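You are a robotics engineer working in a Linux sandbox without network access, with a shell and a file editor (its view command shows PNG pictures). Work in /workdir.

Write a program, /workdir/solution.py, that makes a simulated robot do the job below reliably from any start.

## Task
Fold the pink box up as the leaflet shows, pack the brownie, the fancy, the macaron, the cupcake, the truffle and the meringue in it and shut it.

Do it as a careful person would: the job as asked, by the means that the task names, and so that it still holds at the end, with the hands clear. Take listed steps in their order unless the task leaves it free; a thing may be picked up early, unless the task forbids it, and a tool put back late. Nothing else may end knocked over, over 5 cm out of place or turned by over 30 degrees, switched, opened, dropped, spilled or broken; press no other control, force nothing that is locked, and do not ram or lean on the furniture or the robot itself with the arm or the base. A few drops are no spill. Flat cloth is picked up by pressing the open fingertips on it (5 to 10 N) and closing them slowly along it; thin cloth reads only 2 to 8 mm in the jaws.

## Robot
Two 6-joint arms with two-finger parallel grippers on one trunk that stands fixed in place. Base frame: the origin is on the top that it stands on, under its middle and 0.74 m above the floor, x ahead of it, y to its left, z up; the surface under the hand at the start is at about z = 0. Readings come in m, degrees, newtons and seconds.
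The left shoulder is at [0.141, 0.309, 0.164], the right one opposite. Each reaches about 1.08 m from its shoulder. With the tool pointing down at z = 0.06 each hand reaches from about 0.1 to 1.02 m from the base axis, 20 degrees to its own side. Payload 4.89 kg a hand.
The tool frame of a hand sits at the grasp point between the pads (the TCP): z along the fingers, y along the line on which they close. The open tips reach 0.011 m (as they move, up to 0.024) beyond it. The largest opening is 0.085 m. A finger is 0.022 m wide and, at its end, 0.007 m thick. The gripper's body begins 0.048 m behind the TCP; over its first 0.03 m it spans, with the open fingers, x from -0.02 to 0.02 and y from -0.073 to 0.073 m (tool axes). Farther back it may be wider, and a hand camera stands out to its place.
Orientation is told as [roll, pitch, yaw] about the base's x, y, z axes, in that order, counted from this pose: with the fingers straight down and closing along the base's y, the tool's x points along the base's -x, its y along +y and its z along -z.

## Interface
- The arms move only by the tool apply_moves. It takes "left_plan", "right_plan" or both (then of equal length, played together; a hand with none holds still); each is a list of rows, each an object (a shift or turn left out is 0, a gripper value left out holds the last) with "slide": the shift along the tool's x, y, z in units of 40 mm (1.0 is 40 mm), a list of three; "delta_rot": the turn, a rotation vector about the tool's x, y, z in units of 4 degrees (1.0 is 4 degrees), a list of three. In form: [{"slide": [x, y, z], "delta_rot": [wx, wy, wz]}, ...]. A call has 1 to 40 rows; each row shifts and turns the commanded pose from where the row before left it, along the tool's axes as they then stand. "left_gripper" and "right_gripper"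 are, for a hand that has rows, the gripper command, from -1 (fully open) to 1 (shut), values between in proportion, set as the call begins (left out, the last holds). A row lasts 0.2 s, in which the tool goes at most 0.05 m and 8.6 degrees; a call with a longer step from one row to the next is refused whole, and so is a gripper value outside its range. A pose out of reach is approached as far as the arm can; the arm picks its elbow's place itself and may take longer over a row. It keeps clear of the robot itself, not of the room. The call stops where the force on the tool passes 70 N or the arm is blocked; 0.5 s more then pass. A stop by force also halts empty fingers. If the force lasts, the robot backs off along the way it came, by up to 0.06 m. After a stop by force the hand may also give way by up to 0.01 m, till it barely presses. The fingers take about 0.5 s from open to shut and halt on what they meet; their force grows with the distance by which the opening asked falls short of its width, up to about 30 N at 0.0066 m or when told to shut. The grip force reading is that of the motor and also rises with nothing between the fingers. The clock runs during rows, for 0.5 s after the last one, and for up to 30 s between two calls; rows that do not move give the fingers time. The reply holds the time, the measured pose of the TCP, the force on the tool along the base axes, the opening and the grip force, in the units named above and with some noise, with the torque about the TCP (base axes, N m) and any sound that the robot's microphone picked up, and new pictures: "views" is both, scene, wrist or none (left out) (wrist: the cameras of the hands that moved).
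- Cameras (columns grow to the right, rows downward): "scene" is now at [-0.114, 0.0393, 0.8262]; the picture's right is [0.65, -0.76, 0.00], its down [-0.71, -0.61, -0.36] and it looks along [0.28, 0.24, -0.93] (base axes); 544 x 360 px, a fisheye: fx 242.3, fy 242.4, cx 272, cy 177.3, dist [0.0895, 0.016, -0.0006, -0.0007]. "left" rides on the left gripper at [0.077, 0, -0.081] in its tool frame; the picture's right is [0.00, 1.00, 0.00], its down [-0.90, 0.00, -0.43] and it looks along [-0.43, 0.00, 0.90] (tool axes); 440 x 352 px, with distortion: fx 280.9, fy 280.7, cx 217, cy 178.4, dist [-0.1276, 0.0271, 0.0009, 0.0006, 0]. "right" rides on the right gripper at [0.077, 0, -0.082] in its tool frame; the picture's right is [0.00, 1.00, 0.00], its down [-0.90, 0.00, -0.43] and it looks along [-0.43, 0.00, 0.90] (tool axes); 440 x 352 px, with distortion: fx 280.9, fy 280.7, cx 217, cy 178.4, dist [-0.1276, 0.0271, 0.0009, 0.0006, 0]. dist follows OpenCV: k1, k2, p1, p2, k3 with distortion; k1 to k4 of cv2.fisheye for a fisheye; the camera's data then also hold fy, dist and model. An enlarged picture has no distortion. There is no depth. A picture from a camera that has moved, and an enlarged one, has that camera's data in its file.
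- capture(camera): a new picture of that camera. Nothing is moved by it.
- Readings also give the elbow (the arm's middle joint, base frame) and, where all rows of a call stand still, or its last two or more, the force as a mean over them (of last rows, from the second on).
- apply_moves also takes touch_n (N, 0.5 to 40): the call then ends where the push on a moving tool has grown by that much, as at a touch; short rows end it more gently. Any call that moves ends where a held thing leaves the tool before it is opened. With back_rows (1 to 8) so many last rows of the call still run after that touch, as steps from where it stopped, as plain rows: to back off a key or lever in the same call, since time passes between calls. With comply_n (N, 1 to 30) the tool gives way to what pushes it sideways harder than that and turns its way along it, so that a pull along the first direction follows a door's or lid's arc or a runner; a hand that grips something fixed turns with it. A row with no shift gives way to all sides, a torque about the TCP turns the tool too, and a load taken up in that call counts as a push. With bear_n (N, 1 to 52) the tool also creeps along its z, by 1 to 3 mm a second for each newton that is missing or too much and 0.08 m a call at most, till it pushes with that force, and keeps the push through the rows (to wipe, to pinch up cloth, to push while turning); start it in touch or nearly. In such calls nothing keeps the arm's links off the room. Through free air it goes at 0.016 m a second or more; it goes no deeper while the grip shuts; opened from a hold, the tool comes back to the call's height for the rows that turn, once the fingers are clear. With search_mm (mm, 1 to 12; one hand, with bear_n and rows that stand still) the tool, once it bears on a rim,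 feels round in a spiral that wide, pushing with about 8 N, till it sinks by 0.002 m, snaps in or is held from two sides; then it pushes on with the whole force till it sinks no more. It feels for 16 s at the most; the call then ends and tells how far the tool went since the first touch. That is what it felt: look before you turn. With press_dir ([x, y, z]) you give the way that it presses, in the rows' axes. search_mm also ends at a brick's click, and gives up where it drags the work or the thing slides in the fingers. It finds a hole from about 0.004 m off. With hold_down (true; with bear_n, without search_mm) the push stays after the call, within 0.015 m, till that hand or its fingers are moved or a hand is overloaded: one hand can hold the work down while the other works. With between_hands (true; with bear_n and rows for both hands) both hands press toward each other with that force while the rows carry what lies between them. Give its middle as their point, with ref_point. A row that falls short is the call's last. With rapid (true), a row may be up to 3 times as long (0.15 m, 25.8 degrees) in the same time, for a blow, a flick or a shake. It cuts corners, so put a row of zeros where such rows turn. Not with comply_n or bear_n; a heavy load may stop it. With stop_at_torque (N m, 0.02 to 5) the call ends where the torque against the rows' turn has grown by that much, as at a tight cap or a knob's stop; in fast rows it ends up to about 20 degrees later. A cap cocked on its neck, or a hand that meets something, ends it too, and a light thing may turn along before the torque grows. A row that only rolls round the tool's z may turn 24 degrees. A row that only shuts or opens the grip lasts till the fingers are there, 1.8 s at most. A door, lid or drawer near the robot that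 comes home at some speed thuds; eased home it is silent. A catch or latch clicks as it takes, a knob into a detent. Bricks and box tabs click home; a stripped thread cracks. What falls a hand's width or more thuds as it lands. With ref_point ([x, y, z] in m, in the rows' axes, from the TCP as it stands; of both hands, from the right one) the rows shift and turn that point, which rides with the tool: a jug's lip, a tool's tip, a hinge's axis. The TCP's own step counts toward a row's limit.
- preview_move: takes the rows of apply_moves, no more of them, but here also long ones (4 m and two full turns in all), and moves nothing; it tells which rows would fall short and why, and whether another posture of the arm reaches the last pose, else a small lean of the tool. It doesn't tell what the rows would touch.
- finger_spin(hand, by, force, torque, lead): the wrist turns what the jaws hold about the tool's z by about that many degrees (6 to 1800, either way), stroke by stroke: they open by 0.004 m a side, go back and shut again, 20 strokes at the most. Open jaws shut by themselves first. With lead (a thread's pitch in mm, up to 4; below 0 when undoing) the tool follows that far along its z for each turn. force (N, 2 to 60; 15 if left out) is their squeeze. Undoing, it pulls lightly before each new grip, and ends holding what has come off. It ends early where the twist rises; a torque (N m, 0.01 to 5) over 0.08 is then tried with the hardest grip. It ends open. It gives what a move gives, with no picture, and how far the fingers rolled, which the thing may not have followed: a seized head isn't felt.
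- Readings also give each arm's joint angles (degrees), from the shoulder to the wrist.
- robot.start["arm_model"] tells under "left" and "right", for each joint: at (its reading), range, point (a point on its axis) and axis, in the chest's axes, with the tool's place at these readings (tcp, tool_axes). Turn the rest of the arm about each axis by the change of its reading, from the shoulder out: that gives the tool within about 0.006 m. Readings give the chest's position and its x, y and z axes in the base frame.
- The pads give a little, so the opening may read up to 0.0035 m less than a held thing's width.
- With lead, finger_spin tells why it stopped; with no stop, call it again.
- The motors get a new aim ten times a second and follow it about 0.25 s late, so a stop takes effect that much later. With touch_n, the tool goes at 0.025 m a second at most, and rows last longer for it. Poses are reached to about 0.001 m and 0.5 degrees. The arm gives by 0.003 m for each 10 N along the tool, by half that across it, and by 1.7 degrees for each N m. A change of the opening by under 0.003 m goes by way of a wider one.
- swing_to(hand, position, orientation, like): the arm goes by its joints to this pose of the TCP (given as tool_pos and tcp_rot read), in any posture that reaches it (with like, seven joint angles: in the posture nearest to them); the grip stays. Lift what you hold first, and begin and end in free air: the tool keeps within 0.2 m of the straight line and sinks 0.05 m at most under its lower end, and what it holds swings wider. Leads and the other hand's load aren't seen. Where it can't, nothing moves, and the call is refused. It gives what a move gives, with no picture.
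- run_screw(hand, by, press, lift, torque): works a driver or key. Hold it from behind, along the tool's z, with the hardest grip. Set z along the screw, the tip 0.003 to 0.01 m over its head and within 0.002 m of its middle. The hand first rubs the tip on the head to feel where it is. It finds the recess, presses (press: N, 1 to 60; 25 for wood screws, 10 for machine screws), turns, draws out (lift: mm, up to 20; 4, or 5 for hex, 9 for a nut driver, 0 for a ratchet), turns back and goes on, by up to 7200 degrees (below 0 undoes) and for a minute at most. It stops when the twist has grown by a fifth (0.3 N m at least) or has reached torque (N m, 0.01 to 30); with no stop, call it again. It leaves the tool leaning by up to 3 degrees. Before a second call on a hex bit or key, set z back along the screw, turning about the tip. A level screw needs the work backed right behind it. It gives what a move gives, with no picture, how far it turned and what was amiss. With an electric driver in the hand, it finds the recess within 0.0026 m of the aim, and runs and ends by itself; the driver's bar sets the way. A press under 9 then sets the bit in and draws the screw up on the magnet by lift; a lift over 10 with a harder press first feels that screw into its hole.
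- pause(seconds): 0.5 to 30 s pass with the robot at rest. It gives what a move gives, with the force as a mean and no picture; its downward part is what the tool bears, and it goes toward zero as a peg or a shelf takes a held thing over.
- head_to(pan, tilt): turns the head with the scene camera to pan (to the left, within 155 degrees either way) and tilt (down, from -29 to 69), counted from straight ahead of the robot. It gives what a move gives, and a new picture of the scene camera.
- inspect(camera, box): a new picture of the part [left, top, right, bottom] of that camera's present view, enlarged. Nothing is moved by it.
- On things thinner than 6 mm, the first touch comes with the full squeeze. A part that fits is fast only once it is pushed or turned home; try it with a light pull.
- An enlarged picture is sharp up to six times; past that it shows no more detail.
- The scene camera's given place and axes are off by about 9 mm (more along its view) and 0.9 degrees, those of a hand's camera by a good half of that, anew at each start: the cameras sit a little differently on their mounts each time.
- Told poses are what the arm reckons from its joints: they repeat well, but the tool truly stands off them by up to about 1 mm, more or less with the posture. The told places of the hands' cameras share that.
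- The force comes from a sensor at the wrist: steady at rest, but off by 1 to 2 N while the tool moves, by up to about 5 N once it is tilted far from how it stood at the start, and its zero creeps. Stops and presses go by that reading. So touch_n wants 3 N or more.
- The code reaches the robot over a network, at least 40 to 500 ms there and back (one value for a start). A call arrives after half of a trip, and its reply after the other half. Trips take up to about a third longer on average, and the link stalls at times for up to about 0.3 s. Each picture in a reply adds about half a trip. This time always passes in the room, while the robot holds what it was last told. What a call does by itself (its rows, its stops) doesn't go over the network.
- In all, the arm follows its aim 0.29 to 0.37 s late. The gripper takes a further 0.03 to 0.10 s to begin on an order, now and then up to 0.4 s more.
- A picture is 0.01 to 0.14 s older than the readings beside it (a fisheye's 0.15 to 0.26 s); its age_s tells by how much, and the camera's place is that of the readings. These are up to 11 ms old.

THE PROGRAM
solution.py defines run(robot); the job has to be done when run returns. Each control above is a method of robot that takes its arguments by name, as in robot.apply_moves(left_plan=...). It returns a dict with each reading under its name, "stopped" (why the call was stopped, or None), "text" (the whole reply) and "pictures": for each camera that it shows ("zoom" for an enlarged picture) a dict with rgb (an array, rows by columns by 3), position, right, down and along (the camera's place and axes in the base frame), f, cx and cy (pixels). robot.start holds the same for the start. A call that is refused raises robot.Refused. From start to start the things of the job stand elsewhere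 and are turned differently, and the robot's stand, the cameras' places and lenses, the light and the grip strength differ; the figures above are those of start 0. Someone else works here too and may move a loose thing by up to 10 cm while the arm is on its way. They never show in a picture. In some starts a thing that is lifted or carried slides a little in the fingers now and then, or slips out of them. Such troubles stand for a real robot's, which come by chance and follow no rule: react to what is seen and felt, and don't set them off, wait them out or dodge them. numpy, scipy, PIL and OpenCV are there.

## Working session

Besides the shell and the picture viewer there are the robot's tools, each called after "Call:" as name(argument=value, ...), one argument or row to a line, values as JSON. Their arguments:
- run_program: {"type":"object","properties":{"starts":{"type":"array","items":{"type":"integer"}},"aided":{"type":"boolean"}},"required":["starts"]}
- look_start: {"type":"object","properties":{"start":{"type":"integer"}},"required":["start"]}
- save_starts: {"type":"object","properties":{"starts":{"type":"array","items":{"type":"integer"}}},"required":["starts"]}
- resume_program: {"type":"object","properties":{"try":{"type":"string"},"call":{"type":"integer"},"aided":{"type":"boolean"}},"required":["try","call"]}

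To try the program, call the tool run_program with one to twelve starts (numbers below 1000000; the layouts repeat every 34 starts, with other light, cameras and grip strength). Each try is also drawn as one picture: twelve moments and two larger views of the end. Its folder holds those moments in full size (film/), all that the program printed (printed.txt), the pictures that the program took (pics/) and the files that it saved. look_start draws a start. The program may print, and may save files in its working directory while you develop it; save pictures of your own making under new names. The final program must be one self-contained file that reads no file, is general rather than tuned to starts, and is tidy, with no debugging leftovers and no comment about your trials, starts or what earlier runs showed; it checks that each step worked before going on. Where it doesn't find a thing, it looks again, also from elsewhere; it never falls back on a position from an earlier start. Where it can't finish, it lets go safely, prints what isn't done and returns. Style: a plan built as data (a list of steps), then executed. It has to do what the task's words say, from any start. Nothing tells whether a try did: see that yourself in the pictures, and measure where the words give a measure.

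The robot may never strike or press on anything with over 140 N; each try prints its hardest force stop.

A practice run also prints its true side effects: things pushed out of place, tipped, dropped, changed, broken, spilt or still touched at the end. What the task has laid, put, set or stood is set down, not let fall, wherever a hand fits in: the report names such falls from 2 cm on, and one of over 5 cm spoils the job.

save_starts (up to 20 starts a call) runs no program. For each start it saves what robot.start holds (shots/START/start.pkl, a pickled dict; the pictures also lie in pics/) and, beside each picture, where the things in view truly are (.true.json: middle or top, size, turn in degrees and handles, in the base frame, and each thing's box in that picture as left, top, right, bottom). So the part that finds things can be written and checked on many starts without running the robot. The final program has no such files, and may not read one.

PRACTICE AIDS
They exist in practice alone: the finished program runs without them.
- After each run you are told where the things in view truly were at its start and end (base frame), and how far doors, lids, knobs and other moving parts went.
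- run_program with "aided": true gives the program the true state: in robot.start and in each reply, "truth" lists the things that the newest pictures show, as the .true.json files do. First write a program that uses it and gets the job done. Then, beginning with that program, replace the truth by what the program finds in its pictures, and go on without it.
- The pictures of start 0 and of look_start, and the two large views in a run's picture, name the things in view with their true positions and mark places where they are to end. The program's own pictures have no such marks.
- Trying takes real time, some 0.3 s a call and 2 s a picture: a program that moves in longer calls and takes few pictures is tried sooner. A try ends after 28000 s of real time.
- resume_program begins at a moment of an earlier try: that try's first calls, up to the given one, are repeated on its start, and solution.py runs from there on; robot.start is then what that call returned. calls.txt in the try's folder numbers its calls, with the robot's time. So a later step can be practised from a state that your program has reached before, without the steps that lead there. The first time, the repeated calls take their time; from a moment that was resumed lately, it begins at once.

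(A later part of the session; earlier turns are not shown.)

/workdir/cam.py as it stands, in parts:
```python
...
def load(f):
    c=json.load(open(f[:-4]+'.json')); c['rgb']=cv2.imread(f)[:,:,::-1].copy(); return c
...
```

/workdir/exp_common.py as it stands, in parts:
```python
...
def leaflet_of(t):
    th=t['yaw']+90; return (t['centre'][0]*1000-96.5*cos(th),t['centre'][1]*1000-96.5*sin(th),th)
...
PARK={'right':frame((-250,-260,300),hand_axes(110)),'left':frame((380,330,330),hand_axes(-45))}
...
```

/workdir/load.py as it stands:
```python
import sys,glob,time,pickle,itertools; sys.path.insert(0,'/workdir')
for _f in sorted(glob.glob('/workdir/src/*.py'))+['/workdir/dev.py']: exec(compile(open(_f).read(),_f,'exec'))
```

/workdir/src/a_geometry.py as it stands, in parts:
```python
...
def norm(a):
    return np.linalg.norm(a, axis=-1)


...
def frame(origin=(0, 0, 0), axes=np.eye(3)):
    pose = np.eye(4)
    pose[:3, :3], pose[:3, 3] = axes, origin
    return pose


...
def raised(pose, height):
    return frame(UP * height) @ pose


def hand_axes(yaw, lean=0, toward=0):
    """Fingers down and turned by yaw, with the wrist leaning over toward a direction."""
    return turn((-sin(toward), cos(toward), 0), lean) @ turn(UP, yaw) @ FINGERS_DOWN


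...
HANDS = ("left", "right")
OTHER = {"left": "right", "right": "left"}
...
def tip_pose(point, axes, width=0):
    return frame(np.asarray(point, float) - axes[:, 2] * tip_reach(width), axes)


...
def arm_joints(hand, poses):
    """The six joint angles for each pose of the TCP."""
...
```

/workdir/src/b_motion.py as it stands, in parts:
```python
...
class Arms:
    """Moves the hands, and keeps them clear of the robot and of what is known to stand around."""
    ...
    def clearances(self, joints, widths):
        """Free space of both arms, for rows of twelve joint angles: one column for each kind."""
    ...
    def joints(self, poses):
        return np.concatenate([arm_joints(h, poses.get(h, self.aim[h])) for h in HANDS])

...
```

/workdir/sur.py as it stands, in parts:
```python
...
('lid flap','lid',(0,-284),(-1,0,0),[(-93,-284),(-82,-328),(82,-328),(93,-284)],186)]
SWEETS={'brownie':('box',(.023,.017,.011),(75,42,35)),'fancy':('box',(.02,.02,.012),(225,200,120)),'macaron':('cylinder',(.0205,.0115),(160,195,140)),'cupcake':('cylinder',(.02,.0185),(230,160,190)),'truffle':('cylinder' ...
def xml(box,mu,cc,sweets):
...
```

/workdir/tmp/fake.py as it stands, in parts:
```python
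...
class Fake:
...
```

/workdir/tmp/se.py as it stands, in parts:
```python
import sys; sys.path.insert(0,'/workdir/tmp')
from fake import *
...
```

```bash
cd /workdir && python3 - <<'E'
import json,glob,pickle,numpy as np
T={}
for s in range(24):
    d={}
    for f in glob.glob(f'shots/{s}/**/*.true.json',recursive=True):
        for t in json.load(open(f))['things']: d[t['name']]=t
    if d: T[s]=d
pickle.dump(T,open('tmp/truth.pkl','wb'))
print(T[0]['truffle']); 
for n in ('brownie','fancy','macaron','cupcake','truffle','meringue','plug'):
    S=np.array([d[n]['size'] for d in T.values() if n in d])*1000; print(n,len(S),S.min(0),S.max(0))
print({k for d in T.values() for k in d if not k.startswith('pink')})
N=('brownie','fancy','macaron','cupcake','truffle','meringue','plug'); o=[]
for s,d in T.items():
    P=np.array([d[n]['centre'][:2] for n in N if n in d])*1000; D=np.linalg.norm(P[:,None]-P,axis=2)+np.eye(len(P))*999; o.append(round(D.min()))
print(o)
E
cat > tmp/sp.py <<'E'
import sys; sys.path.insert(0,'/workdir/tmp')
from fake import *
T=pickle.load(open('/workdir/tmp/truth.pkl','rb')); A=Arms(Fake((0,0,0)))
PARK['left']=frame((-250,260,300),hand_axes(-110)); A.aim=dict(PARK)
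for s,d in T.items():
    A.leaflet=leaflet_of(d['leaflet'])
    for n in ('brownie','fancy','macaron','cupcake','truffle','meringue'):
        if n not in d: continue
        c=np.array(d[n]['centre'])*1000; o=[]
        ys=d[n]['yaw']+np.arange(0,360,{'brownie':180,'fancy':90}.get(n,15))
        for h in HANDS:
            for ls in ((0,),(15,-15),(28,-28)):
                P=np.array([tip_pose((c[0],c[1],8),hand_axes(y,l,y),40) for y in ys for l in ls]); i=HANDS.index(h)*6; g=[]
                for up in (0,80):
                    J=np.tile(A.joints({}),(len(P),1)); J[:,i:i+6]=arm_joints(h,raised(P,up)); g.append(A.clearances(J,{h:62,OTHER[h]:0})[:,[i//2,6]].min(1))
                o.append(round(np.minimum(*g).max()))
        if o[0]<25: print(s,n,c[:2].round(),o)
E
python3 tmp/sp.py
```

```text
{'name': 'truffle', 'centre': [0.435, 0.336, 0.013], 'size': [0.031, 0.031, 0.027], 'yaw': -91.0, 'tilt': 0, 'foot_top_z': [0.0, 0.027], 'box': [91, 119, 114, 142]}
brownie 23 [46. 34. 22.] [46. 34. 22.]
fancy 23 [40. 40. 24.] [40. 40. 24.]
macaron 23 [41. 41. 23.] [41. 41. 23.]
cupcake 23 [40. 40. 37.] [40. 40. 37.]
truffle 22 [31. 31. 27.] [31. 31. 27.]
meringue 23 [40. 40. 31.] [40. 40. 31.]
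plug 14 [68. 68. 27.] [68. 68. 27.]
{'cupcake', 'brownie', 'leaflet', 'meringue', 'fancy', 'plug', 'truffle', 'macaron'}
[92, 92, 79, 97, 105, 127, 106, 95, 129, 83, 76, 107, 105, 91, 93, 76, 87, 150, 90, 96, 77, 77, 88]
0 brownie [132. 234.] [-14, 48, 79, 64, 83, 60]
0 macaron [ -7. 282.] [-70, 5, 36, 27, 49, 37]
1 meringue [217. 278.] [-6, 63, 83, 48, 72, 74]
4 fancy [64. 79.] [10, 24, 26, 8, 24, 26]
4 macaron [206. 279.] [-12, 56, 76, 46, 70, 82]
5 fancy [79. 86.] [21, 49, 16, 18, 49, 60]
5 macaron [  2. 201.] [6, 67, 74, 40, 74, 79]
6 fancy [114. 216.] [-6, 48, 55, 77, 92, 97]
8 brownie [112. 189.] [14, 66, 73, 78, 58, 44]
8 fancy [416.  36.] [13, 28, 37, 13, 22, 30]
8 cupcake [571. 273.] [15, 39, 60, -3, 39, 60]
9 fancy [154. 236.] [-9, 44, 75, 64, 82, 55]
11 fancy [ 79. 210.] [-6, 41, 52, 74, 80, 95]
11 cupcake [446.  87.] [5, 31, 55, 5, 30, 33]
12 fancy [ 54. 222.] [-15, 22, 63, 71, 51, 54]
14 brownie [200. 338.] [-61, -4, 33, 18, 43, 56]
14 fancy [173. 207.] [17, 71, 74, 79, 88, 80]
15 macaron [503.  89.] [13, 39, 63, -7, 15, 23]
17 brownie [112. 292.] [-94, -41, -22, -6, 7, 14]
19 fancy [ 51. 225.] [-17, 49, 52, 58, 51, 52]
21 fancy [ 40. 242.] [-24, 30, 59, 45, 48, 24]
23 fancy [22. 91.] [19, 21, -2, -26, 18, 44]
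23 truffle [223. 239.] [19, 86, 87, 66, 89, 97]
```

```bash
cd /workdir && ls shots/17 shots/17/pics; python3 -c "
from PIL import Image
import glob
ims=[Image.open(glob.glob(f'shots/{s}/pics/*scene.png')[0]).crop((130,70,400,300)).resize((675,575),Image.LANCZOS) for s in (17,0)]
o=Image.new('RGB',(1350,575)); [o.paste(i,(675*k,0)) for k,i in enumerate(ims)]; o.save('tmp/m.png')"
```

```text
shots/17:
pics
start.pkl

shots/17/pics:
000_left.json
000_left.png
000_left.true.json
000_right.json
000_right.png
000_right.true.json
000_scene.json
000_scene.png
000_scene.true.json
```

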